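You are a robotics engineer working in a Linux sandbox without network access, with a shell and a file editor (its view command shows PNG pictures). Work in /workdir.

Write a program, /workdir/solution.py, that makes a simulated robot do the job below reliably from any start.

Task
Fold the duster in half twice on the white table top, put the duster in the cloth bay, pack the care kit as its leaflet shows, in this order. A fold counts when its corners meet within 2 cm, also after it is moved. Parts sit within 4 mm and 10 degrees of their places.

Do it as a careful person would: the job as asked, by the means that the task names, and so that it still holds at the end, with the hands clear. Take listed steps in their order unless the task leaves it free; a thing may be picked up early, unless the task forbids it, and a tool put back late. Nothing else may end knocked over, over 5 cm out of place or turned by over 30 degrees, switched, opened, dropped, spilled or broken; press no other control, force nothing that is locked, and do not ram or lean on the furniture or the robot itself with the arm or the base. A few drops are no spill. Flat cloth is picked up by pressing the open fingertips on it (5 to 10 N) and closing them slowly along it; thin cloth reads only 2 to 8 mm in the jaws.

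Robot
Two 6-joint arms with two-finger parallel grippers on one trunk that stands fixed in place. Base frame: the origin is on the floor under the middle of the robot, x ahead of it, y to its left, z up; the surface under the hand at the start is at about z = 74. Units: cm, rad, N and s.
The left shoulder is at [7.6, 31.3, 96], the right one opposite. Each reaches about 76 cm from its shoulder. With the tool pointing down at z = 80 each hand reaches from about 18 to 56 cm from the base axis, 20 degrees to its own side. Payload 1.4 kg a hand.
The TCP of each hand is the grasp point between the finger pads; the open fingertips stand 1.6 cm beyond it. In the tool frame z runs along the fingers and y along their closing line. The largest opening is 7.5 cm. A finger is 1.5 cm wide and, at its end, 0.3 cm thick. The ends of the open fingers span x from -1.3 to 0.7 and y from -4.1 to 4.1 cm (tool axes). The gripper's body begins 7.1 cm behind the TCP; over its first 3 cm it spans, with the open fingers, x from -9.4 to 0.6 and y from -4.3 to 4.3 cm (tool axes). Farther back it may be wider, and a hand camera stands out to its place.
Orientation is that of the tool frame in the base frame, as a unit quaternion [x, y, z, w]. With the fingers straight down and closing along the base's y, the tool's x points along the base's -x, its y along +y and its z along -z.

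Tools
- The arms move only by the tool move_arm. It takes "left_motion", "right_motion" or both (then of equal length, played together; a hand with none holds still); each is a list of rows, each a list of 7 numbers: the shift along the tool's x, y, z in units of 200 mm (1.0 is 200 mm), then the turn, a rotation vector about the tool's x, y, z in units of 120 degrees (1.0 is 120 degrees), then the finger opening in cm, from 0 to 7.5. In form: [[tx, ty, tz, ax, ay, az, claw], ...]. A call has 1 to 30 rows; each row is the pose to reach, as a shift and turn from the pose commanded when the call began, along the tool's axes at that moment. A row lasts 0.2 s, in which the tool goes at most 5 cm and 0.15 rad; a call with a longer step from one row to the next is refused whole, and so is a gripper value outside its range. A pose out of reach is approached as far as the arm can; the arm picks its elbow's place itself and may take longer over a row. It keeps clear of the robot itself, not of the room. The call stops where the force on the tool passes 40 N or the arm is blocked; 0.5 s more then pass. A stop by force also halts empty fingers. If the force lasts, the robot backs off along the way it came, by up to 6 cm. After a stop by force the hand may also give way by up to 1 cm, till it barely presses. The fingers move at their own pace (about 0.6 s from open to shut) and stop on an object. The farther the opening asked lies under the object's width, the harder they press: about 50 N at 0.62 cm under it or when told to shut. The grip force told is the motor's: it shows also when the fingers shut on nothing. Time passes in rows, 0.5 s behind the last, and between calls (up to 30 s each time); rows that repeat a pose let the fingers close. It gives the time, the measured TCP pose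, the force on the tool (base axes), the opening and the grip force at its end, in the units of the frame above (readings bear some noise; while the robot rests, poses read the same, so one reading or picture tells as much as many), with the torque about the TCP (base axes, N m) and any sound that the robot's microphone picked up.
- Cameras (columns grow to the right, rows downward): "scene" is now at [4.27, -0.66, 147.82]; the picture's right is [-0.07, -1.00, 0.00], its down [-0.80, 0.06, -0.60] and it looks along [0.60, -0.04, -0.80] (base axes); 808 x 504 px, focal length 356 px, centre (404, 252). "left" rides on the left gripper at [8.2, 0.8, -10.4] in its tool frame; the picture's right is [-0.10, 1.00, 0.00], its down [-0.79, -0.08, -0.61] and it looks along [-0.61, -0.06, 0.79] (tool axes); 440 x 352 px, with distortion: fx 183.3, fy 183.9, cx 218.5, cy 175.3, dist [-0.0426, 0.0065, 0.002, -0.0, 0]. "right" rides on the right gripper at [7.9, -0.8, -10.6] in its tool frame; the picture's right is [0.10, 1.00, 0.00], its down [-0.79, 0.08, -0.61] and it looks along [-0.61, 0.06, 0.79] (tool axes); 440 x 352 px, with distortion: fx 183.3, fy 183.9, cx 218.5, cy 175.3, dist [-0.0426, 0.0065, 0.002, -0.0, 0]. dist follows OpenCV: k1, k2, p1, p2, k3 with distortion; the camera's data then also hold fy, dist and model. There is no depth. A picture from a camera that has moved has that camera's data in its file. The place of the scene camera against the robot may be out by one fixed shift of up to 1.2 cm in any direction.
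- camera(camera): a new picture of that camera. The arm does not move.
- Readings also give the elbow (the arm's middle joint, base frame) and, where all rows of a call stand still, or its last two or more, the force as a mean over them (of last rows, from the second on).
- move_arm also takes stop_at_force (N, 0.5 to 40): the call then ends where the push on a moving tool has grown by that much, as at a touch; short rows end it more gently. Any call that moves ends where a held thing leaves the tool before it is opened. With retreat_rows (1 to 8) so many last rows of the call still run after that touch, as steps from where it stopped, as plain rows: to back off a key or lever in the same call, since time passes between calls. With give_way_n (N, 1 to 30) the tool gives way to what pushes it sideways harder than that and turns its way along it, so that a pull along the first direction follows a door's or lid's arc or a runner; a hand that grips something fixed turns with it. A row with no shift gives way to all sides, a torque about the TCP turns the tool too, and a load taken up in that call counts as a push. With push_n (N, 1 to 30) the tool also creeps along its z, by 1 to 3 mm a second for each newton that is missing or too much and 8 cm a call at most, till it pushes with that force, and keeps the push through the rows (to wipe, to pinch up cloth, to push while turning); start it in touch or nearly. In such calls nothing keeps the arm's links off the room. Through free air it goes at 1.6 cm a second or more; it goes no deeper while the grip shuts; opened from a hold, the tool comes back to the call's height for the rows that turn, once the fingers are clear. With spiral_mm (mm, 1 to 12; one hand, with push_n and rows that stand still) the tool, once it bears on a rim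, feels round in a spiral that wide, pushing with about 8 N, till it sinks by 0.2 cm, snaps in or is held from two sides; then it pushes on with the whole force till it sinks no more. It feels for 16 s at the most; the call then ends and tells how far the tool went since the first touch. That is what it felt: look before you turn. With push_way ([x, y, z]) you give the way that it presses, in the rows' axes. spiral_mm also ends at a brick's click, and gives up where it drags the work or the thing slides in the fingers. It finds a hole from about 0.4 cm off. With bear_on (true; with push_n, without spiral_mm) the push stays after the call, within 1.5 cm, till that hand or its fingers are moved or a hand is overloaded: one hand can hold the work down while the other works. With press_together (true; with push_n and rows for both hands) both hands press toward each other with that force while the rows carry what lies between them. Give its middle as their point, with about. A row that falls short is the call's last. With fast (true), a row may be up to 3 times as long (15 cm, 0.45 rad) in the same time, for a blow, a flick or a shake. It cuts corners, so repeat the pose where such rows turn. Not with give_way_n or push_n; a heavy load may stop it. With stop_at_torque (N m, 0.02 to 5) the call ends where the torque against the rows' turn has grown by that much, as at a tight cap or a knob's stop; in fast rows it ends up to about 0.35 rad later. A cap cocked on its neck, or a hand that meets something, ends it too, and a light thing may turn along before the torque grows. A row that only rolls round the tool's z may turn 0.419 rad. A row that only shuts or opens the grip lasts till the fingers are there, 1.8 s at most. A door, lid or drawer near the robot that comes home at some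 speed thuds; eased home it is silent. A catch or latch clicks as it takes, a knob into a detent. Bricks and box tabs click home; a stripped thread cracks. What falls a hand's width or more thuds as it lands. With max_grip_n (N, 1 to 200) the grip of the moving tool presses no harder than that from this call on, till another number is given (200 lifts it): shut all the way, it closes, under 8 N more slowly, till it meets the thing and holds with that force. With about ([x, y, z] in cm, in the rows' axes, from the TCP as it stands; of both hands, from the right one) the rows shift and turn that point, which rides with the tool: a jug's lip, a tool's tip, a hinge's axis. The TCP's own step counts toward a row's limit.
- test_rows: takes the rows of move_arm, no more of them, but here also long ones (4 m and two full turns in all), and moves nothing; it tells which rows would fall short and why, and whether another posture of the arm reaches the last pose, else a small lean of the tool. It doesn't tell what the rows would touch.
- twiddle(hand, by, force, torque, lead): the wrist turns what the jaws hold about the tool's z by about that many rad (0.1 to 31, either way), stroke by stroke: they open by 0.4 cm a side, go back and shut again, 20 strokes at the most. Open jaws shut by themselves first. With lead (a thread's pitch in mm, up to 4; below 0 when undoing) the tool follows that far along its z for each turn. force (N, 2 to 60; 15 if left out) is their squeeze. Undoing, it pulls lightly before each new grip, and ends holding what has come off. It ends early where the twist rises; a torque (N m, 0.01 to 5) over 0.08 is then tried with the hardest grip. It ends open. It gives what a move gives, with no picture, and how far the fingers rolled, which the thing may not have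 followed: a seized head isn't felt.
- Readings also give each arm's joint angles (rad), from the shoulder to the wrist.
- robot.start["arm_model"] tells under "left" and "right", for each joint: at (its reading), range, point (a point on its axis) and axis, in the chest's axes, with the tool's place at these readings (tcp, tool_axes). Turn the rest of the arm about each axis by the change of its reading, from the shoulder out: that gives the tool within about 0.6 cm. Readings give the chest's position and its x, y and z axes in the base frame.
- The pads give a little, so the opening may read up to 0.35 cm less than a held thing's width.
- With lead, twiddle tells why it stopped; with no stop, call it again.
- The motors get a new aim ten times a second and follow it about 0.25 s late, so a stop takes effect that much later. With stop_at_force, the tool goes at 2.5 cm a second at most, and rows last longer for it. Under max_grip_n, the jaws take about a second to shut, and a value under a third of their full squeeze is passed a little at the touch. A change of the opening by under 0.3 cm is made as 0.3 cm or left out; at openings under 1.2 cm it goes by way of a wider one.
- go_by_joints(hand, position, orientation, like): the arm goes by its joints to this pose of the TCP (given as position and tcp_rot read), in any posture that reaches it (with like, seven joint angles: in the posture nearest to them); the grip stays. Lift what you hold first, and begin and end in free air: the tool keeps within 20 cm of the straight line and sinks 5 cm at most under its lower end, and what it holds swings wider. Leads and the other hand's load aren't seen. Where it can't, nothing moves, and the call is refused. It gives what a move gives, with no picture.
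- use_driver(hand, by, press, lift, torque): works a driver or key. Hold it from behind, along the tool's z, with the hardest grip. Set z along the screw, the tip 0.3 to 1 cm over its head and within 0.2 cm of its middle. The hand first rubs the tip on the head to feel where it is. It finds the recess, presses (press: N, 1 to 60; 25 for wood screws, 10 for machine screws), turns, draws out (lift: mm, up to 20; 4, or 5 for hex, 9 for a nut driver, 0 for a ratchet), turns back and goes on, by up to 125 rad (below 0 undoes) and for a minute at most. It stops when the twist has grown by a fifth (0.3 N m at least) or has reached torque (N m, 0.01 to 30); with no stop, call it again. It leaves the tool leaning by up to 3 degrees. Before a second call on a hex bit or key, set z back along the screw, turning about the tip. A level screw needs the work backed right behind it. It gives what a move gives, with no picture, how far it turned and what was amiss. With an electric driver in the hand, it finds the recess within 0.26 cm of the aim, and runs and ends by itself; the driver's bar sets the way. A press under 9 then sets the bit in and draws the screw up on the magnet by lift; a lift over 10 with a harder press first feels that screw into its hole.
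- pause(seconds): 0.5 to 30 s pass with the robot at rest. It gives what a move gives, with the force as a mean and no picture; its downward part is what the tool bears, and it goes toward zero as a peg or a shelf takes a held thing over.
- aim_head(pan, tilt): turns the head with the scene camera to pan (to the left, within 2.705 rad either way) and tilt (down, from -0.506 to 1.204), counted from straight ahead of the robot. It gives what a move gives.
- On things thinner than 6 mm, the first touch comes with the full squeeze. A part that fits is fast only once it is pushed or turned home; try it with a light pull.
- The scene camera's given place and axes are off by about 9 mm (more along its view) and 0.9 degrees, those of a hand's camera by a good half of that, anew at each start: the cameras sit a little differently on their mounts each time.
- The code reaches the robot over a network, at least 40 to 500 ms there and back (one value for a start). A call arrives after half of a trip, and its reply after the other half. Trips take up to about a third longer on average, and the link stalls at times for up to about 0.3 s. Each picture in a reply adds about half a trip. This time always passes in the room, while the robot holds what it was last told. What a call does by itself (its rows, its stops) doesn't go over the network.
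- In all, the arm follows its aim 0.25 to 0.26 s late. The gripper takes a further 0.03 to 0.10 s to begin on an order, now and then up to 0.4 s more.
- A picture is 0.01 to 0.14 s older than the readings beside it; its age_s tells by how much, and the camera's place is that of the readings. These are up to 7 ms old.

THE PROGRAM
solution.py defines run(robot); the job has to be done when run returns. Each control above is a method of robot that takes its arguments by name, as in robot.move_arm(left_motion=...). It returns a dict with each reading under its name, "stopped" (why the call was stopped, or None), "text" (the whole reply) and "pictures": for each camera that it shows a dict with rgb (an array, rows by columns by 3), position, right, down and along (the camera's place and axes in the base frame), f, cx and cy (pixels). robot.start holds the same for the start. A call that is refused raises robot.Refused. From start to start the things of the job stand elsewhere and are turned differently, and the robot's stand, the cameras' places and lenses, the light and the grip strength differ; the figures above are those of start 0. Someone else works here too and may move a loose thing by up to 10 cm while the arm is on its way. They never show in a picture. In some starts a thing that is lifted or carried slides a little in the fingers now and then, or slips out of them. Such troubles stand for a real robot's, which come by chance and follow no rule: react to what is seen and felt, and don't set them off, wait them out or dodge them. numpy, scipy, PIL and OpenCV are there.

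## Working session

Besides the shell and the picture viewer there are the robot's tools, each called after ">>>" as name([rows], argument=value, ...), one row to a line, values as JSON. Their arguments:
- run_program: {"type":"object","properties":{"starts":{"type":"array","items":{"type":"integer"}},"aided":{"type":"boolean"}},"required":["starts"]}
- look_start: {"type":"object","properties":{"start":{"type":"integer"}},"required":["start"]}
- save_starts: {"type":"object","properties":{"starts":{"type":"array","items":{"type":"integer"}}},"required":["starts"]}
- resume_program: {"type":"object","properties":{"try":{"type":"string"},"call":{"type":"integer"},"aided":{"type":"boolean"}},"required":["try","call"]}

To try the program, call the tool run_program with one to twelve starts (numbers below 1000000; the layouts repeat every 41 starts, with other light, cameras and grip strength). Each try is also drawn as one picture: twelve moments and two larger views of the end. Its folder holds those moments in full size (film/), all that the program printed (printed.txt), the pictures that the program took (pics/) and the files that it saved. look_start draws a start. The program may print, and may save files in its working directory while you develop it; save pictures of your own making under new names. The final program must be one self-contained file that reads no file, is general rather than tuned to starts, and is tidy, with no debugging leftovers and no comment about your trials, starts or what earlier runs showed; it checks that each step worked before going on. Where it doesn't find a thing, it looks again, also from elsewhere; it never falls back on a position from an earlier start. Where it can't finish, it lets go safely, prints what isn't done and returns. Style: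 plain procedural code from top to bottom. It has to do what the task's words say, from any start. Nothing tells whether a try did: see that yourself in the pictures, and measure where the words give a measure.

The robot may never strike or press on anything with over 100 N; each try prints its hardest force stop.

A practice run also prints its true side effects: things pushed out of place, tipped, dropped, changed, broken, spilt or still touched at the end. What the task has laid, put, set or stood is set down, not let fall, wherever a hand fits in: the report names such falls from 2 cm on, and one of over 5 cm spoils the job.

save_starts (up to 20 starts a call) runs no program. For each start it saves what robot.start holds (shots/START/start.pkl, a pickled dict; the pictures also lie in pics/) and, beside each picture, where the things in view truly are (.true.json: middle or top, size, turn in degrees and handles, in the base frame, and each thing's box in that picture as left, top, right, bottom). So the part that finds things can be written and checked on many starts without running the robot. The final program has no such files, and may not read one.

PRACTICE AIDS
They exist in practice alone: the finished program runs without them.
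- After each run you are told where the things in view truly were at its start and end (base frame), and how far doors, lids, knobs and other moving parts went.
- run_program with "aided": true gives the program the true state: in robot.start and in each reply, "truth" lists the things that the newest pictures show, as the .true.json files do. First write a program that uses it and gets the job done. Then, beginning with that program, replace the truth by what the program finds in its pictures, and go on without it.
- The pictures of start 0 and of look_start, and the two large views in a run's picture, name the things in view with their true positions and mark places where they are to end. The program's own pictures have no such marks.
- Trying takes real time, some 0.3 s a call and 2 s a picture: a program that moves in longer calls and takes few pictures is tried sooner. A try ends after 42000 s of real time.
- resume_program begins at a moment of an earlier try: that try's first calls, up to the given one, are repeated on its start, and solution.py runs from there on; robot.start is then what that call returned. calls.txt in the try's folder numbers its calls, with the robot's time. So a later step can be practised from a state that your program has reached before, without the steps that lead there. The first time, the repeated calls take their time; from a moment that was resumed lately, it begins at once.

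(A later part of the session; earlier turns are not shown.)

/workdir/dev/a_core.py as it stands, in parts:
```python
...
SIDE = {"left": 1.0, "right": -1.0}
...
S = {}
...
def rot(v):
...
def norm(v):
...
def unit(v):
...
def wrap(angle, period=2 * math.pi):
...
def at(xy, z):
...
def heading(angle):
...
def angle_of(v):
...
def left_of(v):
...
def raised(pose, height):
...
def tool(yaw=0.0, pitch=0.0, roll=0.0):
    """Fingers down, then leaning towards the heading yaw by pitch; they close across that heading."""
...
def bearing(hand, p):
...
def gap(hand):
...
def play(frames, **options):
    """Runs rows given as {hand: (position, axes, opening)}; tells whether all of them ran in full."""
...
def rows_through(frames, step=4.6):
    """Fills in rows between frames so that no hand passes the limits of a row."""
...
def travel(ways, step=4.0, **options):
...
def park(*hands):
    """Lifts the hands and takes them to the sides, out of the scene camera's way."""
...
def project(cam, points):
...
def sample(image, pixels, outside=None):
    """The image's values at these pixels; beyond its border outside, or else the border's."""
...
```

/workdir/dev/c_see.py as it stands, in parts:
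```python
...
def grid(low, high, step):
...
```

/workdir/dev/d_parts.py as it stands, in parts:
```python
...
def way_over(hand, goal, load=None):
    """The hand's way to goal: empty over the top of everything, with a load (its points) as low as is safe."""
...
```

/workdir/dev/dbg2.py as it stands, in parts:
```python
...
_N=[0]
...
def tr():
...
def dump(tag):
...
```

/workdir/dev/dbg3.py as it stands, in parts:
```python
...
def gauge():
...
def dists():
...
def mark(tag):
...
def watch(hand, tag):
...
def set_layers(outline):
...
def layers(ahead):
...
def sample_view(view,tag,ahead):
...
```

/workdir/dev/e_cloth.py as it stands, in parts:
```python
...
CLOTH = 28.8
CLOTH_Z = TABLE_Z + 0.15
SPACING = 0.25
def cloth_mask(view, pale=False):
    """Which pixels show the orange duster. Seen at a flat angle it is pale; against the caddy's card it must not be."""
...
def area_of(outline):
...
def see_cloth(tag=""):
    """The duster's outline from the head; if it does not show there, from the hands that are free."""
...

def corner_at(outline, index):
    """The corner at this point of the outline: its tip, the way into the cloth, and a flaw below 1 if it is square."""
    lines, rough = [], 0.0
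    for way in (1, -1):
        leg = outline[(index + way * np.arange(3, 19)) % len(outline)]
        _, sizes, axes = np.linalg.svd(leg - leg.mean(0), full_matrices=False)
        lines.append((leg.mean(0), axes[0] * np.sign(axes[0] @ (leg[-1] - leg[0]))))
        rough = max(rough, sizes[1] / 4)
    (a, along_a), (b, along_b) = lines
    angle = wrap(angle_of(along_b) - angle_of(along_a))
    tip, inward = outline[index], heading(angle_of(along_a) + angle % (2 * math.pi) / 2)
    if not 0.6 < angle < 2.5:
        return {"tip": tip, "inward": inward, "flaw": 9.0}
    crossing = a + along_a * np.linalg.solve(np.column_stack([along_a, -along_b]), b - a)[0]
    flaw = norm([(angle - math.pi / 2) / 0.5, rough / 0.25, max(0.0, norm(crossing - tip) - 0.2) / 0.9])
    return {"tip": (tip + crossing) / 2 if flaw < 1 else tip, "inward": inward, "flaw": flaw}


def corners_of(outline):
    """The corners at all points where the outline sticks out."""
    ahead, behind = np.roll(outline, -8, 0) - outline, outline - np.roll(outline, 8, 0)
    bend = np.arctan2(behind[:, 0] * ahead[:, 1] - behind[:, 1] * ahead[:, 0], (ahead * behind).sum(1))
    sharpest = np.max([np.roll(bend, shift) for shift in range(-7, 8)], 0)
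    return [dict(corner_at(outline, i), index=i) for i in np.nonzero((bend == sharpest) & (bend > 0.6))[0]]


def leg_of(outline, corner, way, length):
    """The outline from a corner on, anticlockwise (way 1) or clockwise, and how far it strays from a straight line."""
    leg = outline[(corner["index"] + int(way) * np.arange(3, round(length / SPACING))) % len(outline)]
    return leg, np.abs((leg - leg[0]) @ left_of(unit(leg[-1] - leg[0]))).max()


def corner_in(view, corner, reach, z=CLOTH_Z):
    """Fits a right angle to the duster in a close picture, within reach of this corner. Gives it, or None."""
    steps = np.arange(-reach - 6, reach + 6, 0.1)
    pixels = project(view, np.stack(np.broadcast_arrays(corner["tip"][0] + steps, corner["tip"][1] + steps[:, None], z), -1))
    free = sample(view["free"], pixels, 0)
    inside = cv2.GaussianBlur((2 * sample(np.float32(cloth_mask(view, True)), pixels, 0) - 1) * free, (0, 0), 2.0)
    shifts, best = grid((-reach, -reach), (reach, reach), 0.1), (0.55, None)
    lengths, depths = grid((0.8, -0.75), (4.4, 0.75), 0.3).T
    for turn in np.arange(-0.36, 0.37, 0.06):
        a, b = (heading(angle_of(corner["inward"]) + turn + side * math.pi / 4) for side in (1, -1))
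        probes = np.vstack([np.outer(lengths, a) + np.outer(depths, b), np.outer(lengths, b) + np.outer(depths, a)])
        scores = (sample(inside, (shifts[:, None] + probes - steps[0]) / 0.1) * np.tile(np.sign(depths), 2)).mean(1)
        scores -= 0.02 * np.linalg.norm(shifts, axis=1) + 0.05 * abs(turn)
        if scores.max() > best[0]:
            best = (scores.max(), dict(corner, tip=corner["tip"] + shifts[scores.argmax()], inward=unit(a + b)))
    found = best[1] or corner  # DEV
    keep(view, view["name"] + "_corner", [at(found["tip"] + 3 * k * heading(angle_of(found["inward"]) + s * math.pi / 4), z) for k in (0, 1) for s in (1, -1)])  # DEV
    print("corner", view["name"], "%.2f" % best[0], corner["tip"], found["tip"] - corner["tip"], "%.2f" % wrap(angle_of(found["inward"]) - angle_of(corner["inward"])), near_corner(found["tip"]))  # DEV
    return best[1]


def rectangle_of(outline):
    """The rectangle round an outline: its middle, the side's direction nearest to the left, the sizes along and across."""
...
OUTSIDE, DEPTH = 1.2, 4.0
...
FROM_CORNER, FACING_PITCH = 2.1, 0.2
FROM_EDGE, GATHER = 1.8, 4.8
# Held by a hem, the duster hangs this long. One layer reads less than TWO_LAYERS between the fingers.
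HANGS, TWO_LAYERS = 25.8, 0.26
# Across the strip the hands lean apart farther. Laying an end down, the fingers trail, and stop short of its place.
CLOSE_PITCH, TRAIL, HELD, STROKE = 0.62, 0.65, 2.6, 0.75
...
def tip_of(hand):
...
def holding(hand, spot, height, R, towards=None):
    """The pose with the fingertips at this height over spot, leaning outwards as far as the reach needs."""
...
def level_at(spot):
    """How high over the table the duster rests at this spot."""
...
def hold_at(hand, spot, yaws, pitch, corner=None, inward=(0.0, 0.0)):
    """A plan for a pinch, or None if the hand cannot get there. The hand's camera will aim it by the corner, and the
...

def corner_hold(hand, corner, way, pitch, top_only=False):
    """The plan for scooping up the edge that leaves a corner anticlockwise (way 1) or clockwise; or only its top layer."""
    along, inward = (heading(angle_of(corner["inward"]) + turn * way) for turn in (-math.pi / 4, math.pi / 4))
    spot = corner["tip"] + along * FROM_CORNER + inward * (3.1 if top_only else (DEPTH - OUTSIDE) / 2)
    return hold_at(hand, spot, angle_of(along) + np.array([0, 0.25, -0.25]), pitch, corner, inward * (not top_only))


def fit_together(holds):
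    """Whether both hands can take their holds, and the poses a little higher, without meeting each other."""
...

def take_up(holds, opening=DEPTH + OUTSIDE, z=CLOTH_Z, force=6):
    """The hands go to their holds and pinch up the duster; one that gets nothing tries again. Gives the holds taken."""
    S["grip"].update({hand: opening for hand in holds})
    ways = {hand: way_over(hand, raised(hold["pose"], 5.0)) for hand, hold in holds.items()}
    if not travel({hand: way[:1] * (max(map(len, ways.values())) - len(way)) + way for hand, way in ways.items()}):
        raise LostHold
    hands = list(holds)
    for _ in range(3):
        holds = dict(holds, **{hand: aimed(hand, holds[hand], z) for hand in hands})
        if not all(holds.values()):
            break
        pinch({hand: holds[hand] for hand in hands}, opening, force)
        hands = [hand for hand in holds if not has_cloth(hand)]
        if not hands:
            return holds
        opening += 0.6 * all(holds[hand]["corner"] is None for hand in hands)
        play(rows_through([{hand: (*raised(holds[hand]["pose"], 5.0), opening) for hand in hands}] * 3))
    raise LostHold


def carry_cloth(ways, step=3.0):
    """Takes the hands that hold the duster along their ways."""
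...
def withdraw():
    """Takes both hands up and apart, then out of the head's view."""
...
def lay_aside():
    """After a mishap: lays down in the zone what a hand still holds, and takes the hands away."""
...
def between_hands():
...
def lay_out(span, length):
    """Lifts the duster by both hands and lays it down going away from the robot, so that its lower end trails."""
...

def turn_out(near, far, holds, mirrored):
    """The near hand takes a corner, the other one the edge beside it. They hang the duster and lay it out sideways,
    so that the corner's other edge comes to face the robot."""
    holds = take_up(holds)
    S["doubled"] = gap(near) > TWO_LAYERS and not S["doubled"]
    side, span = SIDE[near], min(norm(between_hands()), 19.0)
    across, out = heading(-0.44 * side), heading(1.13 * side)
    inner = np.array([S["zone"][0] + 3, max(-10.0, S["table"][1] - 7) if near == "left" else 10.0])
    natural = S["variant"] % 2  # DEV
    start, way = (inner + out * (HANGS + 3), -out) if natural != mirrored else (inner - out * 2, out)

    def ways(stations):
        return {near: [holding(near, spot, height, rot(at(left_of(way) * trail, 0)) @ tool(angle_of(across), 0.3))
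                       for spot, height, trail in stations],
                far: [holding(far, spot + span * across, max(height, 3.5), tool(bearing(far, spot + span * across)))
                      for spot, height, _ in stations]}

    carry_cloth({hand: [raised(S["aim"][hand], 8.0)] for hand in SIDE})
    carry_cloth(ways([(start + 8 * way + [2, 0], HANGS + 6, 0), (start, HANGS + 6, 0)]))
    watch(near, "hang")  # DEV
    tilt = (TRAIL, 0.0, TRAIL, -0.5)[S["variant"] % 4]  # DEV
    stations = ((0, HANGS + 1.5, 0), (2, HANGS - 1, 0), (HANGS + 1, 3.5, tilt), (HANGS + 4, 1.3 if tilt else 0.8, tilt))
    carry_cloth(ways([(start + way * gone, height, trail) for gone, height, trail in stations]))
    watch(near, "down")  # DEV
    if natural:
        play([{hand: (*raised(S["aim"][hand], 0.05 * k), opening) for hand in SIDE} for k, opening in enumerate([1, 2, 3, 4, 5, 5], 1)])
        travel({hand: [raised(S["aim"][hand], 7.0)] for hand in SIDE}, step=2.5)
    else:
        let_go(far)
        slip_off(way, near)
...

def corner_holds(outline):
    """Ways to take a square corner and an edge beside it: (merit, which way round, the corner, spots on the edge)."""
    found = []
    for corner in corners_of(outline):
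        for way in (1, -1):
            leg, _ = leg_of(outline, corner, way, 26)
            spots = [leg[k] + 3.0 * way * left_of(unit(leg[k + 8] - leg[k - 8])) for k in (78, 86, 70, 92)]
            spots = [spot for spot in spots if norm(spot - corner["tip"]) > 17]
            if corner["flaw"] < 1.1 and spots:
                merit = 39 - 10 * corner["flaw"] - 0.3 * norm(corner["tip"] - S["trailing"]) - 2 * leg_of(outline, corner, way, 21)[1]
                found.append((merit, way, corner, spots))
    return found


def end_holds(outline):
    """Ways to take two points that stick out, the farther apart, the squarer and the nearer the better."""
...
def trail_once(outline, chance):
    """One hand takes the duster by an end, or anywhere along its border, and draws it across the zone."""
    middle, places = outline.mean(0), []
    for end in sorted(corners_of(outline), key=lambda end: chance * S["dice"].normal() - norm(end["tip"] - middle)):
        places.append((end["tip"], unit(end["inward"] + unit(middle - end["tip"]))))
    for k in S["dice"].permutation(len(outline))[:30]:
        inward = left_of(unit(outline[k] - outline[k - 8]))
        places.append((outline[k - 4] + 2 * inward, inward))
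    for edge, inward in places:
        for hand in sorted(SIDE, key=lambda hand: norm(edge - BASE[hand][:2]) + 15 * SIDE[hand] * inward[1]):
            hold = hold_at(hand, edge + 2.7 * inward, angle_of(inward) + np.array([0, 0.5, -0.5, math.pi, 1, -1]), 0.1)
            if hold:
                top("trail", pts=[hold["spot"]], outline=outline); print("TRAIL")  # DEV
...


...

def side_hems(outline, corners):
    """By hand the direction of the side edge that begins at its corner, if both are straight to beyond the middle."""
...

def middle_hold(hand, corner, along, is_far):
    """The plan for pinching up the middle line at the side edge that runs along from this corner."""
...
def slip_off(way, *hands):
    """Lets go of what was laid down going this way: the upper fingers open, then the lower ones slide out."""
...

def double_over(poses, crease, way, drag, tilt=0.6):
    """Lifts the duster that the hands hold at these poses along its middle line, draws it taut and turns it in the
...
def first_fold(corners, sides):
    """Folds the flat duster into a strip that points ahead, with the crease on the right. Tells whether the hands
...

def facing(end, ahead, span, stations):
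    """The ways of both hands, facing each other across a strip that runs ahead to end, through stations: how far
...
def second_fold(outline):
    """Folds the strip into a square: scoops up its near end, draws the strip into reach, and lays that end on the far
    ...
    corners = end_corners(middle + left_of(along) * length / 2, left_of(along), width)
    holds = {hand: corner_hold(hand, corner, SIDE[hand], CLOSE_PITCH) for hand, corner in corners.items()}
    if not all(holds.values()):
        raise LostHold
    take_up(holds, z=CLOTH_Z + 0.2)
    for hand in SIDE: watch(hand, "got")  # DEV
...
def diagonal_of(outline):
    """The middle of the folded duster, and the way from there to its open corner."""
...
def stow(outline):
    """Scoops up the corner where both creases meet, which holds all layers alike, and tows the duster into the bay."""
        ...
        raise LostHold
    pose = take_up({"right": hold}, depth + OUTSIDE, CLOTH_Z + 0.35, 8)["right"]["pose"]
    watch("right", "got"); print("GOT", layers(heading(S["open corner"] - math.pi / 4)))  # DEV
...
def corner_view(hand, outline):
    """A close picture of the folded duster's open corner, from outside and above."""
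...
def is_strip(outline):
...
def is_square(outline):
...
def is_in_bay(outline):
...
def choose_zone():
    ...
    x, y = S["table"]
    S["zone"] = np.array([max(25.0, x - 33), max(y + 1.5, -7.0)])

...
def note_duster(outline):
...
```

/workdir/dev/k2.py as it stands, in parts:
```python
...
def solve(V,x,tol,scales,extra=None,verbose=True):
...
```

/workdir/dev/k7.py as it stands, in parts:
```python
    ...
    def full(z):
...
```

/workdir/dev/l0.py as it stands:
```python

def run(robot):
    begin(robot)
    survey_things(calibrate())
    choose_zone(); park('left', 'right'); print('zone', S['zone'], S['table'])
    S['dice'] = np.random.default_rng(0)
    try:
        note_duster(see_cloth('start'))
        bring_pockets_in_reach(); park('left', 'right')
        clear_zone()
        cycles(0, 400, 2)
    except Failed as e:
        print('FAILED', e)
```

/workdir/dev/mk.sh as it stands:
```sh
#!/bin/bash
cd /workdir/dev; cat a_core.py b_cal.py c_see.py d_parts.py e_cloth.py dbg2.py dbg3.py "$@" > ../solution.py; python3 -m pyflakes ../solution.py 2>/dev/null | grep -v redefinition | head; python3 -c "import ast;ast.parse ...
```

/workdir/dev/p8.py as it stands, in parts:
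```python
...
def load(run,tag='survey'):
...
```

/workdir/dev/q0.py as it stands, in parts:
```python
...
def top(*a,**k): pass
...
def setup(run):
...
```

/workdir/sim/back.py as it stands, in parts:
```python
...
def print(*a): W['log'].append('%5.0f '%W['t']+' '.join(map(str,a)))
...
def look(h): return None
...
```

```bash
cd /workdir; python3 - <<'E'
import json,glob
for s in range(31):
    f=glob.glob(f'shots/{s}/pics/*scene*.true.json')[0]
    T=json.load(open(f)); T=T if isinstance(T,list) else T.get('things',T)
    d={t['name']:t for t in T}
    if s==0: print([ (k,{a:b for a,b in v.items() if a!='name'}) for k,v in d.items() if 'leaf' in k or 'table' in k or 'duster' in k])
    c=d['care kit caddy']['centre']; print(s,'(%.0f %.0f)'%(c[0]+12.9,c[1]+32.5),end='  ')
E
echo; grep -n "def obstacles" -A32 dev/d_parts.py; grep -n "def hand_points" -A50 dev/d_parts.py | head -90
```

```text
[('duster', {'centre': [44.5, -1.4, 76.1], 'corners': [[52.5, -2.8, 77.1], [42.5, 11.9, 74.2], [39.2, 10.0, 74.1], [45.0, -10.8, 74.2]], 'top_z': 79.7, 'own_corners': [[39.5, -3.5, 74.1], [48.4, -9.6, 74.1], [40.3, -5.3, 78.1], [39.2, 10.0, 74.1]], 'lies_open': 0.23, 'box': [340, 268, 438, 329]}), ('white table top', {'top': [56.0, -2.0, 74.0], 'size': [118.0, 68.0], 'yaw': -90.0})]
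0 (56 -2)  1 (56 -7)  2 (61 -7)  3 (51 -12)  4 (51 -17)  5 (56 -12)  6 (51 -2)  7 (46 -7)  8 (61 -12)  9 (51 -17)  10 (46 -7)  11 (56 -12)  12 (51 -17)  13 (56 -7)  14 (51 -2)  15 (56 -7)  16 (51 -2)  17 (61 3)  18 (66 -2)  19 (51 -12)  20 (61 3)  21 (56 -17)  22 (56 -7)  23 (61 3)  24 (51 -12)  25 (46 -12)  26 (56 3)  27 (61 -2)  28 (51 -2)  29 (51 3)  30 (56 -17)  
20:def obstacles(without=()):
21-    """Everything that a hand has to keep off, by name."""
22-    x, y = S["table"]
23-    things = {name: (pose, PARTS[name]["size"] / 2, PARTS[name]["round"]) for name, pose in S["parts"].items()}
24-    things["caddy"] = (raised(S["caddy"], 1.55), np.append(CADDY_HALF, 1.55), False)
25-    things["bay"] = (chain(S["caddy"], (np.array([BAY_X, 0, 2.0]), np.eye(3))), np.array([11.0, 11.0, 2.0]), False)
26-    things["plate"] = block((-20, -PLATE[1], 78), PLATE - [0.5, 0, 0.5])
27-    things["leaflet"] = block((x + 8, y - 54, 70), (x + 34, y + 1, 101))
28-    things["next table"] = block((0, y + 61, 70), (x + 40, y + 120, 78))
29-    if S["duster"] is not None:
30-        things["duster"] = S["duster"]
31-    return {name: thing for name, thing in things.items() if name not in without}
32-
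33-
34-def distances(points, thing):
35-    (p, R), half, is_round = thing
36-    q = (points - p) @ R
37-    over = np.abs(q) - half
38-    if is_round:
39-        over = np.stack([np.hypot(q[..., 0], q[..., 1]) - half[0], over[..., 2]], -1)
40-    return np.linalg.norm(np.maximum(over, 0), axis=-1) + np.minimum(over.max(-1), 0)
41-
42-
43-def clearance(points, things):
44-    return min(float(distances(points, thing).min()) for thing in things.values())
45-
46-
47-def hand_points(opening):
48-    """Points on the fingers, the gripper's body and its camera, in tool axes."""
49-    body = [[-4.4 + 5 * math.cos(a), 5 * math.sin(a), z] for a in np.arange(10) * math.pi / 5
50-            for z in (-7.1, -10.0, -14.0, -18.0)]
51-    rail = [[x, y, -7.1] for x in (0.6, -2.0, -4.5, -7.0) for y in np.linspace(-7, 7, 7)]
52-    camera = [[8.6 + x, y, -11.4 + z] for x in (-1.7, 1.7) for y in (-2.2, 0, 2.2) for z in (-1.7, 1.7)]
47:def hand_points(opening):
48-    """Points on the fingers, the gripper's body and its camera, in tool axes."""
49-    body = [[-4.4 + 5 * math.cos(a), 5 * math.sin(a), z] for a in np.arange(10) * math.pi / 5
50-            for z in (-7.1, -10.0, -14.0, -18.0)]
51-    rail = [[x, y, -7.1] for x in (0.6, -2.0, -4.5, -7.0) for y in np.linspace(-7, 7, 7)]
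52-    camera = [[8.6 + x, y, -11.4 + z] for x in (-1.7, 1.7) for y in (-2.2, 0, 2.2) for z in (-1.7, 1.7)]
53-    return np.vstack([finger_points(opening, 1), finger_points(opening, -1), body, rail, camera, [[4.0, 0, -11.0]]])
54-
55-
56-def placed(points, pose):
57-    return pose[0] + points @ pose[1].T
58-
59-
60-def table_spots(step, border):
61-    x, y = S["table"]
62-    return grid((max(x - 34 + border, 17), y - 59 + border), (x + 34 - border, y + 59 - border), step)
63-
64-
65-def is_upright(pose):
66-    return pose[1][2, 2] > 0.95
67-
68-
69-def search_part(name, views, near=None, stands=False):
70-    """Looks for the part in these pictures wherever nothing else is known to be. Gives its support and pose."""
71-    spots = table_spots(0.5, 1.5)
72-    if near is not None:
73-        spots = spots[np.linalg.norm(spots - near[:2], axis=1) < 6]
74-    places = np.column_stack([spots, np.full(len(spots), TABLE_Z + 1)])
75-    things = obstacles((name, "duster", "plate", "caddy", "bay"))
76-    free = np.min([distances(places, thing) - 2 * (key == "leaflet") for key, thing in things.items()], 0) > 0.3
77-    x, y, _ = ((places - S["caddy"][0]) @ S["caddy"][1]).T
78-    on_caddy = (np.abs(x) < CADDY_HALF[0]) & (np.abs(y) < CADDY_HALF[1])
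79-    levels = [(TABLE_Z, ~on_caddy)]
80-    if not stands:
81-        levels += [(TABLE_Z + FOAM_Z, on_caddy & (x < BAY_X - BAY_HALF)), (TABLE_Z + 0.9, on_caddy & (x > BAY_X - BAY_HALF))]
82-    found = [(0.0, None)]
83-    for level, there in levels:
84-        for fallen in (False,) if stands else (False, True):
85-            if (free & there).any():
86-                score, pose = find_part(name, views, spots[free & there], level, fallen)
87-                found.append((score - 0.04 * fallen - 0.1 * (level > TABLE_Z), pose))
88-    print("search", name, len(views), *["%.2f %s" % (a, b[0].round(1)) for a, b in found if b and a > 0.2], S["truth"].get(TN[name], {}).get("centre"))  # DEV
89-    return max(found, key=lambda pair: pair[0])
90-
91-
92-def overviews(spot, hand=None):
93-    """Two pictures of the spot by a hand's camera, from well above everything and from either side."""
94-    hand, views = hand or ("left" if spot[1] > -5 else "right"), []
95-    park("left" if hand == "right" else "right")
96-    for side in (-0.4, 0.4):
97-        reach = np.clip(norm(spot[:2] - BASE[hand][:2]) - 4, 24, 42)
```

```bash
cd /workdir; cat dev/q0.py dev/q1.py dev/p8.py; ls runs/076_start7/*.pkl runs/076_start15/*.pkl | tr '\n' ' '; W=1500 python3 dev/sel.py 'Tloop' 240 '076_start7:18:18' '076_start15:26:26' '076_start16:46:46' '076_start2:31:31' '076_start17:35:35' '076_start6:28:28'; python3 - <<'E'
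import cv2,numpy as np
im=cv2.imread('/tmp/m.png'); cv2.imwrite('/tmp/m.png',np.hstack([im[i*240:(i+1)*240] for i in range(6)]))
E
```

```text
"""offline: outlines from the saved top pictures"""
exec(open('/workdir/dev/p8.py').read())
import builtins
def top(*a,**k): pass
def keep(*a,**k): pass
def near_corner(*a): pass
exec(open('/workdir/dev/e_cloth.py').read())
def outline_from(f,zone,k=6):
    im=cv2.imread(f).astype(np.float32)+6
    w=np.median(im[20:260,20:280].reshape(-1,3)[np.ptp(im[20:260,20:280].reshape(-1,3),axis=1)<40],0)
    L=np.log(im/w); r=L[...,2]-L[...,1]; y=L[...,1]-L[...,0]
    m=np.uint8((r>.26)&(r<.75)&(y>.5))
    m=cv2.morphologyEx(m,cv2.MORPH_CLOSE,np.ones((3,3)))
    m=cv2.GaussianBlur(cv2.resize(np.float32(m),None,fx=4/3,fy=4/3),(0,0),1)>.45
    c=max(cv2.findContours(np.uint8(m),cv2.RETR_EXTERNAL,cv2.CHAIN_APPROX_NONE)[0],key=cv2.contourArea)[:,0]
    P=np.stack([zone[0]+38-c[:,1]/8,zone[1]+25-c[:,0]/8],1)
    if cv2.contourArea(np.float32(P),oriented=True)<0: P=P[::-1]
    P=sum(np.roll(P,s,0) for s in(-1,0,1))/3
    way=np.append(0,np.cumsum(np.linalg.norm(np.diff(P,axis=0),axis=1)))
    return np.stack([np.interp(np.arange(0,way[-1],SPACING),way,col) for col in P.T],1)
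def setup(run):
    load('073_start1','strip26')
    t=open(f'/workdir/runs/{run}/log.txt').read()
    z,tb=re.search(r'zone \[(.*?)\] \[(.*?)\]',t).groups()
    S['zone']=np.array(z.split(),float); S['table']=np.array(tb.split(),float)
    S['caddy']=(at(S['table']+[-12.9,-32.5],74),np.eye(3)); S['parts']={}
exec(open('/workdir/dev/q0.py').read())
import time
class Done(Exception): pass
def take_up(holds,*a,**k):
    print('    ',{h:(v['spot'].round(1), np.degrees([angle_of(-v['pose'][1][:2,0]), math.acos(-v['pose'][1][2,2])]).round()) for h,v in holds.items()}); raise Done
for run in ('073_start4','073_start12','073_start7','073_start6','073_start9'):
    setup(run); S.update(dice=np.random.default_rng(0),trailing=S['zone'],doubled=False,variant=0)
    for f in sorted(glob.glob(f'/workdir/runs/{run}/s*_Tloop.png'))[:6]:
        o=outline_from(f,S['zone']); print(run,f[-13:]); t=time.time()
        try:
            e=near_edge(o)
            if not (e and lay_flat(e)): spread_more(o,0)
        except Done: pass
        if time.time()-t>.5: print('   slow',time.time()-t)
import os; os.chdir('/workdir/dev')
for f in('a_core','b_cal','c_see','d_parts'): exec(open(f+'.py').read())
import pickle,glob,json,sys
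np.set_printoptions(suppress=True,precision=2,linewidth=200)
TN={'pot':'touch up pot','tin':'green beeswax tin','bottle':'worktop oil bottle','cork':'cork block',**{c:c+' filler stick' for c in ("black", "brown", "yellow", "white")}}
accepted=lambda *a:True
def load(run,tag='survey'):
    S.update(pickle.load(open(f'/workdir/runs/{run}/state_{tag}.pkl','rb')))
def pic(run,n,g=7.5):
    f=glob.glob(f'/workdir/runs/{run}/pics/{n:03d}_*.png')[0]; name=f[:-4].split('_')[-1]
    j=json.load(open(f[:-3]+'json')); j['rgb']=cv2.imread(f)[:,:,::-1].copy()
    return studied(calibrated(dict(camera_of(j),name=name,gap=g)))
runs/076_start15/o012.pkl runs/076_start15/o014.pkl runs/076_start15/o020.pkl runs/076_start15/o026.pkl runs/076_start15/o032.pkl runs/076_start15/o038.pkl runs/076_start15/o040.pkl runs/076_start15/o042.pkl runs/076_start15/o044.pkl runs/076_start7/o010.pkl runs/076_start7/o012.pkl runs/076_start7/o018.pkl runs/076_start7/o024.pkl runs/076_start7/o030.pkl runs/076_start7/o032.pkl runs/076_start7/o034.pkl runs/076_start7/o040.pkl runs/076_start7/o042.pkl 
```

View /tmp/m.png

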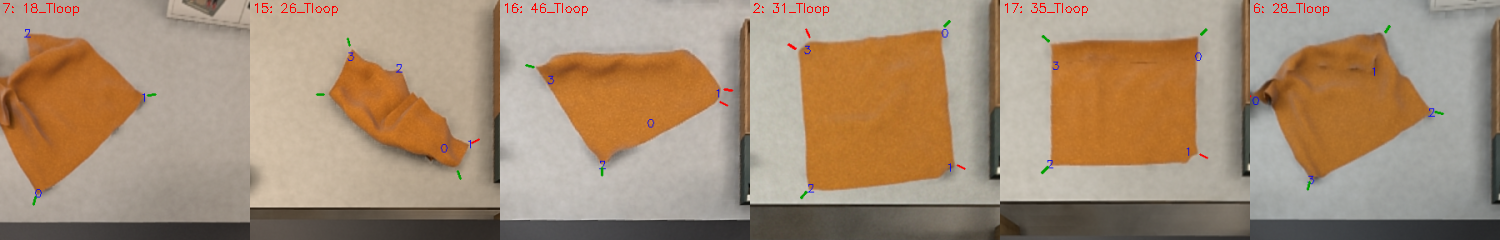

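```bash
cd /workdir; cp dev/e_cloth.py dev/e_cloth_v6.py; python3 - <<'E'
import re
p='dev/e_cloth.py'; s=open(p).read()
def rep(a,b,cnt=1):
    global s
    assert s.count(a)>=1,a
    s=s.replace(a,b) if cnt==0 else s.replace(a,b,cnt)
def func(name,new):
    global s
    m=re.search(r'^def %s\(.*?(?=^(def |class |# ---))'%name,s,re.S|re.M); assert m,name
    s=s[:m.start()]+(new.strip('\n')+'\n\n\n' if new else '')+s[m.end():]

func('corner_at','''
def line_of(points):
    """The line through these points: a point on it, its direction, and their mean distance from it."""
    _, sizes, axes = np.linalg.svd(points - points.mean(0), full_matrices=False)
    return points.mean(0), axes[0] * np.sign(axes[0] @ (points[-1] - points[0])), sizes[1] / math.sqrt(len(points))


def leg_of(outline, corner, way, first, last):
    """The outline between two distances from a corner, anticlockwise (way 1) or clockwise."""
    return outline[(corner["index"] + int(way) * np.arange(round(first / SPACING), round(last / SPACING))) % len(outline)]


def corner_at(outline, index, first, last):
    """The corner at this point of the outline, judged by its legs between two distances from there: its tip, the way
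    into the cloth, and a flaw below 1 if it is square. Legs that begin farther off pass over a dog-ear."""
    corner = {"index": index, "tip": outline[index], "legs": last}
    (a, along_a, rough_a), (b, along_b, rough_b) = (line_of(leg_of(outline, corner, way, first, last)) for way in (1, -1))
    angle = wrap(angle_of(along_b) - angle_of(along_a))
    corner["inward"] = heading(angle_of(along_a) + angle % (2 * math.pi) / 2)
    if not 0.6 < angle < 2.5:
        return dict(corner, flaw=9.0)
    crossing = a + along_a * np.linalg.solve(np.column_stack([along_a, -along_b]), b - a)[0]
    blunt = max(0.0, norm(crossing - corner["tip"]) - first + 0.55)
    flaw = norm([(angle - math.pi / 2) / 0.5, max(rough_a, rough_b) / 0.25, blunt / 0.9, 0.6 * (first > 1)])
    return dict(corner, tip=corner["tip"] + (crossing - corner["tip"]) * (flaw < 1) * (1.0 if first > 1 else 0.5), flaw=flaw)
''')
rep('''    return [dict(corner_at(outline, i), index=i) for i in np.nonzero((bend == sharpest) & (bend > 0.6))[0]]''',
'''    return [min(corner_at(outline, i, 0.75, 4.75), corner_at(outline, i, 2.75, 7.0), key=lambda corner: corner["flaw"])
            for i in np.nonzero((bend == sharpest) & (bend > 0.6))[0]]''')
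i=s.index('def leg_of(outline, corner, way, length):'); j=s.index('def corner_in(')
s=s[:i]+s[j:]
rep('''    steps = np.arange(-reach - 6, reach + 6, 0.1)''','''    legs = corner.get("legs", 4.75)
    steps = np.arange(-reach - legs - 1.5, reach + legs + 1.5, 0.1)''')
rep('''    lengths, depths = grid((0.8, -0.75), (4.4, 0.75), 0.3).T
    for turn in np.arange(-0.36, 0.37, 0.06):''','''    lengths, depths = np.repeat(np.linspace(0.18, 0.95, 13) * legs, 6), np.tile(np.linspace(-0.75, 0.75, 6), 13)
    for turn in np.linspace(-8, 8, 13) / legs ** 2:''')

func('aimed','''
def aimed(hand, hold, z, exact):
    """The same plan after a look with the hand's camera; None if the duster is no longer there, or its corner is
    not found and the aim has to be exact."""
    view, corner, spot = look(hand), hold["corner"], hold["spot"]
    seen = corner and corner_in(view, corner, 2.5, z + level_at(spot))
    if seen is None:
        pixels = project(view, np.column_stack([grid(spot - 3.5, spot + 3.5, 0.5), np.full(225, z + level_at(spot))]))
        covered = sample(np.float32(cloth_mask(view, True)), pixels, 0).sum()
        return hold if covered >= 0.15 * sample(view["free"], pixels, 0).sum() and not exact else None
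    turn = wrap(angle_of(seen["inward"]) - angle_of(corner["inward"])) * (norm(spot - corner["tip"]) < 6)
    R = rot([0, 0, turn])[:2, :2]
    return hold_at(hand, seen["tip"] + R @ (spot - corner["tip"]), hold["yaws"] + turn, hold["pitch"], seen, R @ hold["inward"])


def hovering(hold):
    """The pose over a hold from which the hand's camera also sees its corner."""
    p, R = hold["pose"]
    return p + at(0.3 * (hold["corner"]["tip"] - hold["spot"]) if hold["corner"] else (0, 0), 5.0), R
''')
rep('def take_up(holds, opening=DEPTH + OUTSIDE, z=CLOTH_Z, force=6):','def take_up(holds, opening=DEPTH + OUTSIDE, z=CLOTH_Z, force=6, exact=False):')
rep('way_over(hand, raised(hold["pose"], 5.0))','way_over(hand, hovering(hold))')
rep('aimed(hand, holds[hand], z)','aimed(hand, holds[hand], z, exact)')
rep('''        opening += 0.6 * all(holds[hand]["corner"] is None for hand in hands)
        play(rows_through([{hand: (*raised(holds[hand]["pose"], 5.0), opening) for hand in hands}] * 3))''',
'''        opening += 0.6 * (not exact)
        play(rows_through([{hand: (*hovering(holds[hand]), opening) for hand in hands}] * 3))''')
func('corner_hold','''
def corner_hold(hand, corner, way, pitch, top_only=False, depth=DEPTH):
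    """The plan for scooping up the edge that leaves a corner anticlockwise (way 1) or clockwise; or only its top layer."""
    along, inward = (heading(angle_of(corner["inward"]) + turn * way) for turn in (-math.pi / 4, math.pi / 4))
    spot = corner["tip"] + along * FROM_CORNER + inward * (3.1 if top_only else (depth - OUTSIDE) / 2)
    return hold_at(hand, spot, angle_of(along) + np.array([0, 0.25, -0.25]), pitch, corner, inward * (not top_only))
''')
func('near_edge','''
def openness(outline):
    return area_of(outline) / CLOTH ** 2


def near_edge(outline):
    """The square corners, by hand, at both ends of a whole edge that faces the robot; or None."""
    square = sorted((corner for corner in corners_of(outline) if corner["flaw"] < 1.1), key=lambda corner: corner["flaw"])
    for left, right in ((a, b) for a in square for b in square):
        between, along = left["tip"] - right["tip"], (right["index"] - left["index"]) % len(outline) * SPACING
        if unit(between)[1] > 0.65 and 20 < along < 33: print("   pair %.1f %.1f %.2f" % (norm(between), along, line_of(leg_of(outline, left, 1, 2, along - 2))[2]), round(left["flaw"], 1), round(right["flaw"], 1))  # DEV
        if unit(between)[1] > 0.65 and CLOTH - 1.5 < norm(between) < CLOTH + 1.2 and 24 < along < norm(between) + 1.5 \\
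                and openness(outline) > 0.45:
            return {"left": left, "right": right}
    return None
''')
func('lay_flat','''
def lay_flat(corners, top_only):
    """Hangs the duster by the corners of an edge and lays it out. Tells whether the hands could reach them."""
    holds = {hand: corner_hold(hand, corner, SIDE[hand], FACING_PITCH, top_only) for hand, corner in corners.items()}
    if not fit_together(holds):
        return False
    take_up(holds)
    lay_out(CLOTH - 2 * FROM_CORNER - 0.3, HANGS)
    return True
''')
func('turn_out','''
def turn_out(near, far, holds, mirrored):
    """The near hand takes a corner, the other one the edge beside it. They hang the duster and lay it out sideways,
    so that the corner's other edge comes to face the robot."""
    take_up(holds)
    side, span = SIDE[near], np.clip(norm(between_hands()), 17.0, 19.0)
    across, out = heading(-0.44 * side), heading(1.13 * side)
    inner = np.array([max(30.0, S["zone"][0] + 3), max(-10.0, S["table"][1] - 7) if near == "left" else 10.0])
    start, way = (inner - out * 2, out) if mirrored else (inner + out * (HANGS + 3), -out)

    def ways(stations):
        return {near: [holding(near, spot, height, tool(angle_of(across), 0.3)) for spot, height in stations],
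                far: [holding(far, spot + span * across, max(height, 3.5), tool(bearing(far, spot + span * across)))
                      for spot, height in stations]}

    carry_cloth({hand: [raised(S["aim"][hand], 8.0)] for hand in SIDE})
    carry_cloth(ways([(start + 8 * way + [2, 0], HANGS + 6), (start, HANGS + 6)]))
    stations = ((0, HANGS + 1.5), (2, HANGS - 1), (HANGS + 1, 3.5), (HANGS + 4, 0.8))
    carry_cloth(ways([(start + way * gone, height) for gone, height in stations]))
    let_go(*SIDE, wide=5.0)
    S["trailing"] = start
''')
func('let_go','''
def let_go(*hands, wide=3.0):
    """Opens the fingers close over the table and lifts them off the cloth."""
    play([{hand: (*raised(S["aim"][hand], 0.05 * k), wide * min(k, 5) / 5) for hand in hands} for k in range(1, 7)])
    travel({hand: [raised(S["aim"][hand], 7.0)] for hand in hands}, step=2.5)
''')
func('corner_holds','''
def corner_holds(outline):
    """Ways to take a square corner and a straight edge beside it: (merit, which way round, the corner, spots on the edge)."""
    found = []
    for corner in corners_of(outline):
        for way in (1, -1):
            leg, rough = leg_of(outline, corner, way, 0, 26), line_of(leg_of(outline, corner, way, 1, 21))[2]
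            spots = [leg[k] + 3.0 * way * left_of(unit(leg[k + 8] - leg[k - 8])) for k in (81, 89, 73, 95)]
            if corner["flaw"] < 1 and rough < 0.55 and openness(outline) > 0.4:
                merit = 39 - 8 * corner["flaw"] - 0.3 * norm(corner["tip"] - S["trailing"]) - 10 * rough
                found.append((merit, way, corner, spots))
    return found
''')
func('spread_more','''
def spread_more(outline, chance, top_only):
    """Takes the duster at two places and lays it out between them; chance varies the choice. Tells whether two
    places were in reach."""
    options = sorted(corner_holds(outline) + end_holds(outline), key=lambda option: chance * S["dice"].normal() - option[0])
    for merit, way, first, second in options:
        if way:
            near, far = sorted(SIDE, key=lambda hand: SIDE[hand] * (second[0] - first["tip"])[1])
            at_corner = corner_hold(near, first, way, 0.3, top_only)
            for spot in second if at_corner else ():
                holds = {near: at_corner, far: hold_at(far, spot, bearing(far, spot) + np.array([0, 0.5, -0.5, 1, -1]), 0.0)}
                if fit_together(holds):
                    top("turn", pts=[hold["spot"] for hold in holds.values()], outline=outline); print("TURN %.1f" % merit, near, way, top_only)  # DEV
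                    turn_out(near, far, holds, way != SIDE[near])
                    return True
            print("   no room for", near, first["tip"], bool(at_corner))  # DEV
        else:
            holds = {}
            for hand, end, other in (("left", first, second), ("right", second, first)):
                along = other["tip"] - end["tip"]
                inward = unit(end["inward"] + 0.3 * unit(along))
                yaws = [angle_of(inward + weight * unit(along)) for weight in (0.5, 2, 9)]
                holds[hand] = hold_at(hand, end["tip"] + 2.7 * inward, yaws, max(FACING_PITCH, 1.28 - 0.045 * norm(along)))
            if fit_together(holds):
                top("ends", pts=[hold["spot"] for hold in holds.values()], outline=outline); print("ENDS %.1f" % merit)  # DEV
                take_up(holds)
                lay_out(max(norm(between_hands()) - 1, 15.0), None)
                return True
    return False
''')
rep('''key=lambda end: chance * S["dice"].normal() - norm(end["tip"] - middle)):''','''key=lambda end: chance * S["dice"].normal() - norm(end["tip"] - middle)
                      + 0.2 * norm(end["tip"] - S["trailing"]) + 2 * min(end["flaw"], 1.5)):''')
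func('side_hems','''
def flat_corners(outline, edge):
    """The near corners, by hand and with their side edges' directions, if the duster lies flat up to its far end."""
    along = (edge["right"]["index"] - edge["left"]["index"]) % len(outline) * SPACING
    near, across, rough = line_of(leg_of(outline, edge["left"], 1, 2.5, along - 2.5))
    corners = {}
    for hand, side in SIDE.items():
        point, ahead, side_rough = line_of(leg_of(outline, edge[hand], -side, 2.75, 19))
        print("   side %.2f %.2f %.2f %.2f" % (rough, side_rough, ahead @ across, openness(outline)))  # DEV
        if max(rough, side_rough) > 0.25 or abs(ahead @ across) > 0.09 or openness(outline) < 0.78:
            return None
        tip = near + across * np.linalg.solve(np.column_stack([across, -ahead]), point - near)[0]
        corners[hand] = {"tip": tip, "inward": unit(ahead + side * across), "legs": 9.0, "ahead": ahead}
    return corners
''')
func('middle_hold','''
def middle_hold(hand, corner):
    """The plan for pinching up the middle line at the side edge that begins at this corner. Both hands face left,
    so that they can turn to the right."""
    left = left_of(corner["ahead"])
    spot = corner["tip"] + corner["ahead"] * CLOTH / 2 - SIDE[hand] * left * FROM_EDGE
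    return hold_at(hand, spot, [angle_of(left) - 0.1 * (hand == "left")], 0.2 * (hand == "left"), corner)
''')
i=s.index('def double_over('); j=s.index('def facing(')
s=s[:i]+'''def first_fold(corners):
    """Lifts the flat duster along its middle line, draws it taut and turns it in the air. Then lays it down to the
    right, as a strip that points ahead. Tells whether the hands could reach it."""
    holds = {hand: middle_hold(hand, corners[hand]) for hand in SIDE}
    if not fit_together(holds):
        return False
    holds = take_up(holds, GATHER, exact=True)
    middle, across = (holds["left"]["spot"] + holds["right"]["spot"]) / 2, holds["left"]["spot"] - holds["right"]["spot"]
    span, way = norm(across), heading(STRIP_HEADING - math.pi / 2)
    turn = STRIP_HEADING - angle_of(across)
    graze = S["graze"]  # DEV
    hang = np.array([S["zone"][0] + CLOTH / 2 + 4, max(-4.0, S["table"][1] + 1)]) - way * (HALF_HANGS + graze)

    def ways(stations):
        return {hand: [holding(hand, spot + side * span / 2 * heading(angle_of(across) + share * turn), height,
                               rot(at(left_of(way) * trail, 0)) @ tool(angle_of(across) + share * turn, holds[hand]["pitch"]))
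                       for spot, height, share, trail in stations] for hand, side in SIDE.items()}

    carry_cloth(ways([(middle, 5, 0, 0), (middle, HALF_HANGS + 2.5, 0, 0)]), 2.0)
    for _ in range(6):
        print("   span %.2f %.2f" % (span, norm(tip_of("left") - tip_of("right"))))  # DEV
        if span - norm(tip_of("left") - tip_of("right")) > 0.7:
            break
        span += 0.7
        carry_cloth(ways([(middle, HALF_HANGS + 2.5, 0, 0)]))
    carry_cloth(ways([(middle + share * (hang - middle), HALF_HANGS + 2.5, share, 0) for share in np.linspace(0.1, 1, 10)]
                     + [(hang, HALF_HANGS + 1.5, 1, 0)] * 4), 2.0)
    for hand in SIDE: watch(hand, "hang")  # DEV
    # The lower edges first only graze the table, so that they trail and do not tuck under.
    stations = ((graze, HALF_HANGS - 1.3, 0), (graze + HALF_HANGS - 3.5, 2.2, 0.6), (graze + HALF_HANGS, 1.2, 0.6))
    carry_cloth(ways([(hang + way * gone, height, 1, trail) for gone, height, trail in stations]), 1.5)
    for hand in SIDE: watch(hand, "down")  # DEV
    slip_off(way, *SIDE)
    return True


'''+s[j:]
rep('HANGS, TWO_LAYERS = 25.8, 0.26','HANGS, HALF_HANGS, TWO_LAYERS = 25.8, 12.9, 0.26\nSTRIP_HEADING = 0.44')
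rep('''    holds = {hand: corner_hold(hand, corner, SIDE[hand], CLOSE_PITCH) for hand, corner in corners.items()}''','''    depth = S["depth"]  # DEV
    holds = {hand: corner_hold(hand, corner, SIDE[hand], CLOSE_PITCH, depth=depth) for hand, corner in corners.items()}''')
rep('take_up(holds, z=CLOTH_Z + 0.2)','take_up(holds, depth + OUTSIDE, CLOTH_Z + 0.2, exact=True)')
rep('CLOTH_Z + 0.35, 8)','CLOTH_Z + 0.35, 8, True)')
rep('max(y + 1.5, -7.0)','max(y + 1.5, -3.0)')
open(p,'w').write(s)
E
cat > dev/j9.py <<'E'

def cycles(folds, limit, most=9, upto=3):
    t0, steps, done, trailed = S['last']['time'], 0, 0, False
    S.setdefault('trailing', S['zone'])
    S.setdefault('variant', int(abs(S['table'][0]) * 100))
    while S['last']['time'] < t0 + limit and done < most:
        try:
            withdraw()
            outline = see_cloth('loop')
            pickle.dump((outline, tr(), gauge()), open('o%03d.pkl' % _N[0], 'wb'))
            note_duster(outline)
            if folds == 3:
                print('INBAY', is_in_bay(outline), is_square(outline))
                sample_view(corner_view('right', outline), 'bay', heading(S['open corner'] - math.pi / 4)); park('right')
                folds, done = 0, done + 1
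                S['trailing'] = sum(diagonal_of(outline))
            elif folds == 2 and is_square(outline):
                mark('packet%d' % _N[0])
                sample_view(corner_view('left', outline), 'packet', heading(S['open corner'] - math.pi / 4)); park('left')
                stow(outline); folds = 3
            elif folds == 1 and is_strip(outline):
                set_layers(outline); print('STRIP', layers(-left_of(rectangle_of(outline)[1]))); mark('strip%d' % _N[0])
                S['variant'] += 1; S['depth'] = (4.0, 4.7, 5.3)[S['variant'] % 3]; print('DEPTH', S['depth'])
                second_fold(outline); folds = 2
            else:
                if folds:
                    print('REJECTED', folds, dists())
                    middle, along, width, length = rectangle_of(outline)
                    S['trailing'] = middle + along * width / 2 + left_of(along) * length / 2 * (1 if folds == 1 else -1)
                folds, chance = 0, 0.5 * steps
                top_only = openness(outline) < 0.62
                edge = near_edge(outline)
                corners = edge and flat_corners(outline, edge)
                print('FLAT' if corners else 'EDGE' if edge else 'no edge', steps)
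                if corners: mark('flat%d' % _N[0])
                S['graze'] = 10.0
                steps += 1
                if corners and first_fold(corners):
                    folds, steps = 1, 0
                elif edge and lay_flat(edge, top_only):
                    trailed = False
                elif (trailed or openness(outline) > 0.4) and spread_more(outline, chance, top_only):
                    trailed = False
                else:
                    trail_once(outline, chance); trailed = True
        except LostHold:
            import traceback
            print('LOST', gap('left'), gap('right'), [f.name for f in traceback.extract_tb(__import__('sys').exc_info()[2])][1:]); lay_aside(); steps += 1
E
cat > dev/q2.py <<'E'
"""offline: what the policy makes of the saved outlines"""
exec(open('/workdir/dev/q0.py').read())
class Done(Exception): pass
def take_up(holds,*a,**k):
    builtins.print(' ',*[(h[0],v['spot'].round().tolist(), np.degrees([angle_of(-v['pose'][1][:2,0]), math.acos(-v['pose'][1][2,2])]).round().tolist()) for h,v in holds.items()],end=''); raise Done
def print(*a):
    if str(a[0]).split()[0] in('TURN','ENDS','TRAIL'): builtins.print('',*a,end='')
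for d in sorted(glob.glob('/workdir/runs/'+sys.argv[1])):
    run=d.split('/')[-1]; setup(run); S.update(dice=np.random.default_rng(0),trailing=S['zone'],graze=10)
    for f in sorted(glob.glob(d+'/o*.pkl')):
        o,t,g=pickle.load(open(f,'rb'))
        if openness(o)<float(sys.argv[2]): continue
        builtins.print(run[9:],f[-7:-4],'%.2f'%openness(o),end='')
        try:
            e=near_edge(o); c=e and flat_corners(o,e); builtins.print(' FLAT' if c else ' EDGE' if e else '',end='')
            if not(c and first_fold(c)) and not (e and lay_flat(e,False)): spread_more(o,0,False)
        except Done: pass
        builtins.print()
E
python3 dev/q2.py '076_start*' 0.45
```

```text
13 030 0.49 TURN 28.5 left 1 False  ('l', [42.0, -6.0], [-38.0, 17.0]) ('r', [57.0, -16.0], [15.0, 17.0])
13 036 0.57 TURN 33.7 left 1 False  ('l', [36.0, -4.0], [-16.0, 17.0]) ('r', [53.0, -7.0], [26.0, 11.0])
13 042 0.74 EDGE  ('l', [28.0, 12.0], [-70.0, 11.0]) ('r', [39.0, -10.0], [117.0, 11.0])
13 045 1.01 FLAT  ('l', [42.0, 7.0], [85.0, 6.0]) ('r', [41.0, -18.0], [90.0, 0.0])
13 054 0.49 TURN 30.1 left -1 False  ('l', [34.0, 5.0], [-24.0, 17.0]) ('r', [50.0, -4.0], [31.0, 11.0])
14 028 0.65 TURN 32.9 left -1 False  ('l', [30.0, 6.0], [4.0, 11.0]) ('r', [51.0, 7.0], [39.0, 23.0])
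14 036 0.72 EDGE  ('l', [33.0, 6.0], [-73.0, 11.0]) ('r', [41.0, -17.0], [116.0, 11.0])
14 039 0.87 EDGE  ('l', [31.0, 14.0], [-98.0, 11.0]) ('r', [29.0, -10.0], [87.0, 11.0])
14 048 0.50 TURN 34.7 right -1 False  ('r', [28.0, 4.0], [17.0, 6.0]) ('l', [45.0, 11.0], [-26.0, 0.0])
16 044 0.82 TURN 28.0 left 1 False  ('l', [28.0, -8.0], [-16.0, 6.0]) ('r', [45.0, -14.0], [23.0, 0.0])
16 046 0.61 EDGE  ('l', [33.0, 3.0], [-47.0, 11.0]) ('r', [44.0, -18.0], [125.0, 11.0])
16 048 0.65 TURN 29.7 right -1 False  ('r', [28.0, -6.0], [76.0, 17.0]) ('l', [34.0, 10.0], [-36.0, 0.0])
17 030 0.67 TURN 29.8 left 1 False  ('l', [37.0, 1.0], [-22.0, 17.0]) ('r', [56.0, -4.0], [27.0, 23.0])
17 032 0.85 FLAT  ('l', [46.0, 16.0], [93.0, 11.0]) ('r', [47.0, -9.0], [98.0, 0.0])
17 035 0.85 FLAT  ('l', [47.0, 18.0], [84.0, 11.0]) ('r', [48.0, -7.0], [90.0, 0.0])
17 037 1.01 FLAT  ('l', [45.0, 16.0], [89.0, 11.0]) ('r', [46.0, -9.0], [97.0, 0.0])
18 014 0.49 TURN 28.6 left -1 False  ('l', [48.0, 7.0], [-14.0, 17.0]) ('r', [64.0, -1.0], [27.0, 40.0])
18 026 0.71 EDGE  ('l', [46.0, 12.0], [-124.0, 11.0]) ('r', [35.0, -9.0], [66.0, 11.0])
18 032 0.59 TURN 28.9 left 1 False  ('l', [47.0, 6.0], [-85.0, 17.0]) ('r', [50.0, -12.0], [23.0, 0.0])
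18 038 0.70 EDGE  ('l', [48.0, 9.0], [-117.0, 11.0]) ('r', [38.0, -13.0], [75.0, 11.0])
18 041 1.00 FLAT  ('l', [50.0, 12.0], [82.0, 11.0]) ('r', [48.0, -12.0], [89.0, 0.0])
18 050 0.52 TURN 35.5 right -1 False  ('r', [38.0, 4.0], [18.0, 17.0]) ('l', [57.0, 8.0], [-23.0, 23.0])
2 014 0.72 TURN 26.9 right 1 False  ('r', [36.0, -17.0], [14.0, 17.0]) ('l', [53.0, -13.0], [-42.0, 40.0])
2 016 0.71 TURN 34.2 left 1 False  ('l', [33.0, 0.0], [-73.0, 17.0]) ('r', [40.0, -16.0], [23.0, 0.0])
2 022 0.58 TURN 32.4 right -1 False  ('r', [39.0, -6.0], [82.0, 17.0]) ('l', [43.0, 11.0], [-27.0, 0.0])
2 028 0.76 EDGE  ('l', [33.0, 13.0], [-82.0, 11.0]) ('r', [43.0, -9.0], [118.0, 11.0])
2 031 1.01 FLAT  ('l', [43.0, 6.0], [87.0, 6.0]) ('r', [46.0, -19.0], [95.0, 0.0])
2 037 0.81 TURN 32.6 right -1 False  ('r', [34.0, -5.0], [66.0, 17.0]) ('l', [43.0, 12.0], [-26.0, 0.0])
2 043 0.83 TURN 31.0 right -1 False  ('r', [43.0, -10.0], [123.0, 17.0]) ('l', [35.0, 6.0], [-40.0, 0.0])
4 027 0.47 TURN 33.9 left 1 False  ('l', [33.0, -5.0], [-52.0, 17.0]) ('r', [45.0, -17.0], [18.0, 0.0])
4 033 0.60 TURN 32.8 right -1 False  ('r', [28.0, -12.0], [60.0, 17.0]) ('l', [39.0, 2.0], [-40.0, 0.0])
4 039 0.45 TURN 26.3 right -1 False  ('r', [42.0, -6.0], [103.0, 17.0]) ('l', [41.0, 12.0], [-28.0, 0.0])
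6 016 0.56 TURN 30.7 left 1 False  ('l', [32.0, -0.0], [-71.0, 17.0]) ('r', [40.0, -13.0], [27.0, 0.0])
6 028 0.71 EDGE  ('l', [29.0, 12.0], [-60.0, 11.0]) ('r', [41.0, -9.0], [125.0, 11.0])
7 018 0.69 EDGE  ('l', [27.0, 11.0], [-61.0, 11.0]) ('r', [43.0, -7.0], [142.0, 0.0])
7 034 0.60 TURN 30.2 left 1 False  ('l', [39.0, 8.0], [-101.0, 17.0]) ('r', [38.0, -9.0], [33.0, 0.0])
7 040 0.64 TURN 26.9 right -1 False  ('r', [35.0, -4.0], [73.0, 17.0]) ('l', [40.0, 12.0], [-28.0, 0.0])
9 016 0.60 EDGE  ('l', [44.0, 7.0], [-123.0, 11.0]) ('r', [33.0, -14.0], [68.0, 11.0])
9 019 0.84 FLAT  ('l', [46.0, 6.0], [80.0, 11.0]) ('r', [42.0, -18.0], [86.0, 0.0])
9 028 0.48 TURN 36.5 left 1 False  ('l', [30.0, -7.0], [-25.0, 11.0]) ('r', [47.0, -12.0], [23.0, 0.0])
```

```bash
cd /workdir; sed -i 's/cycles(0, 400, 2)/cycles(0, 1100, 3)/' dev/l0.py; dev/mk.sh j9.py l0.py
```

```text
(no output)
```

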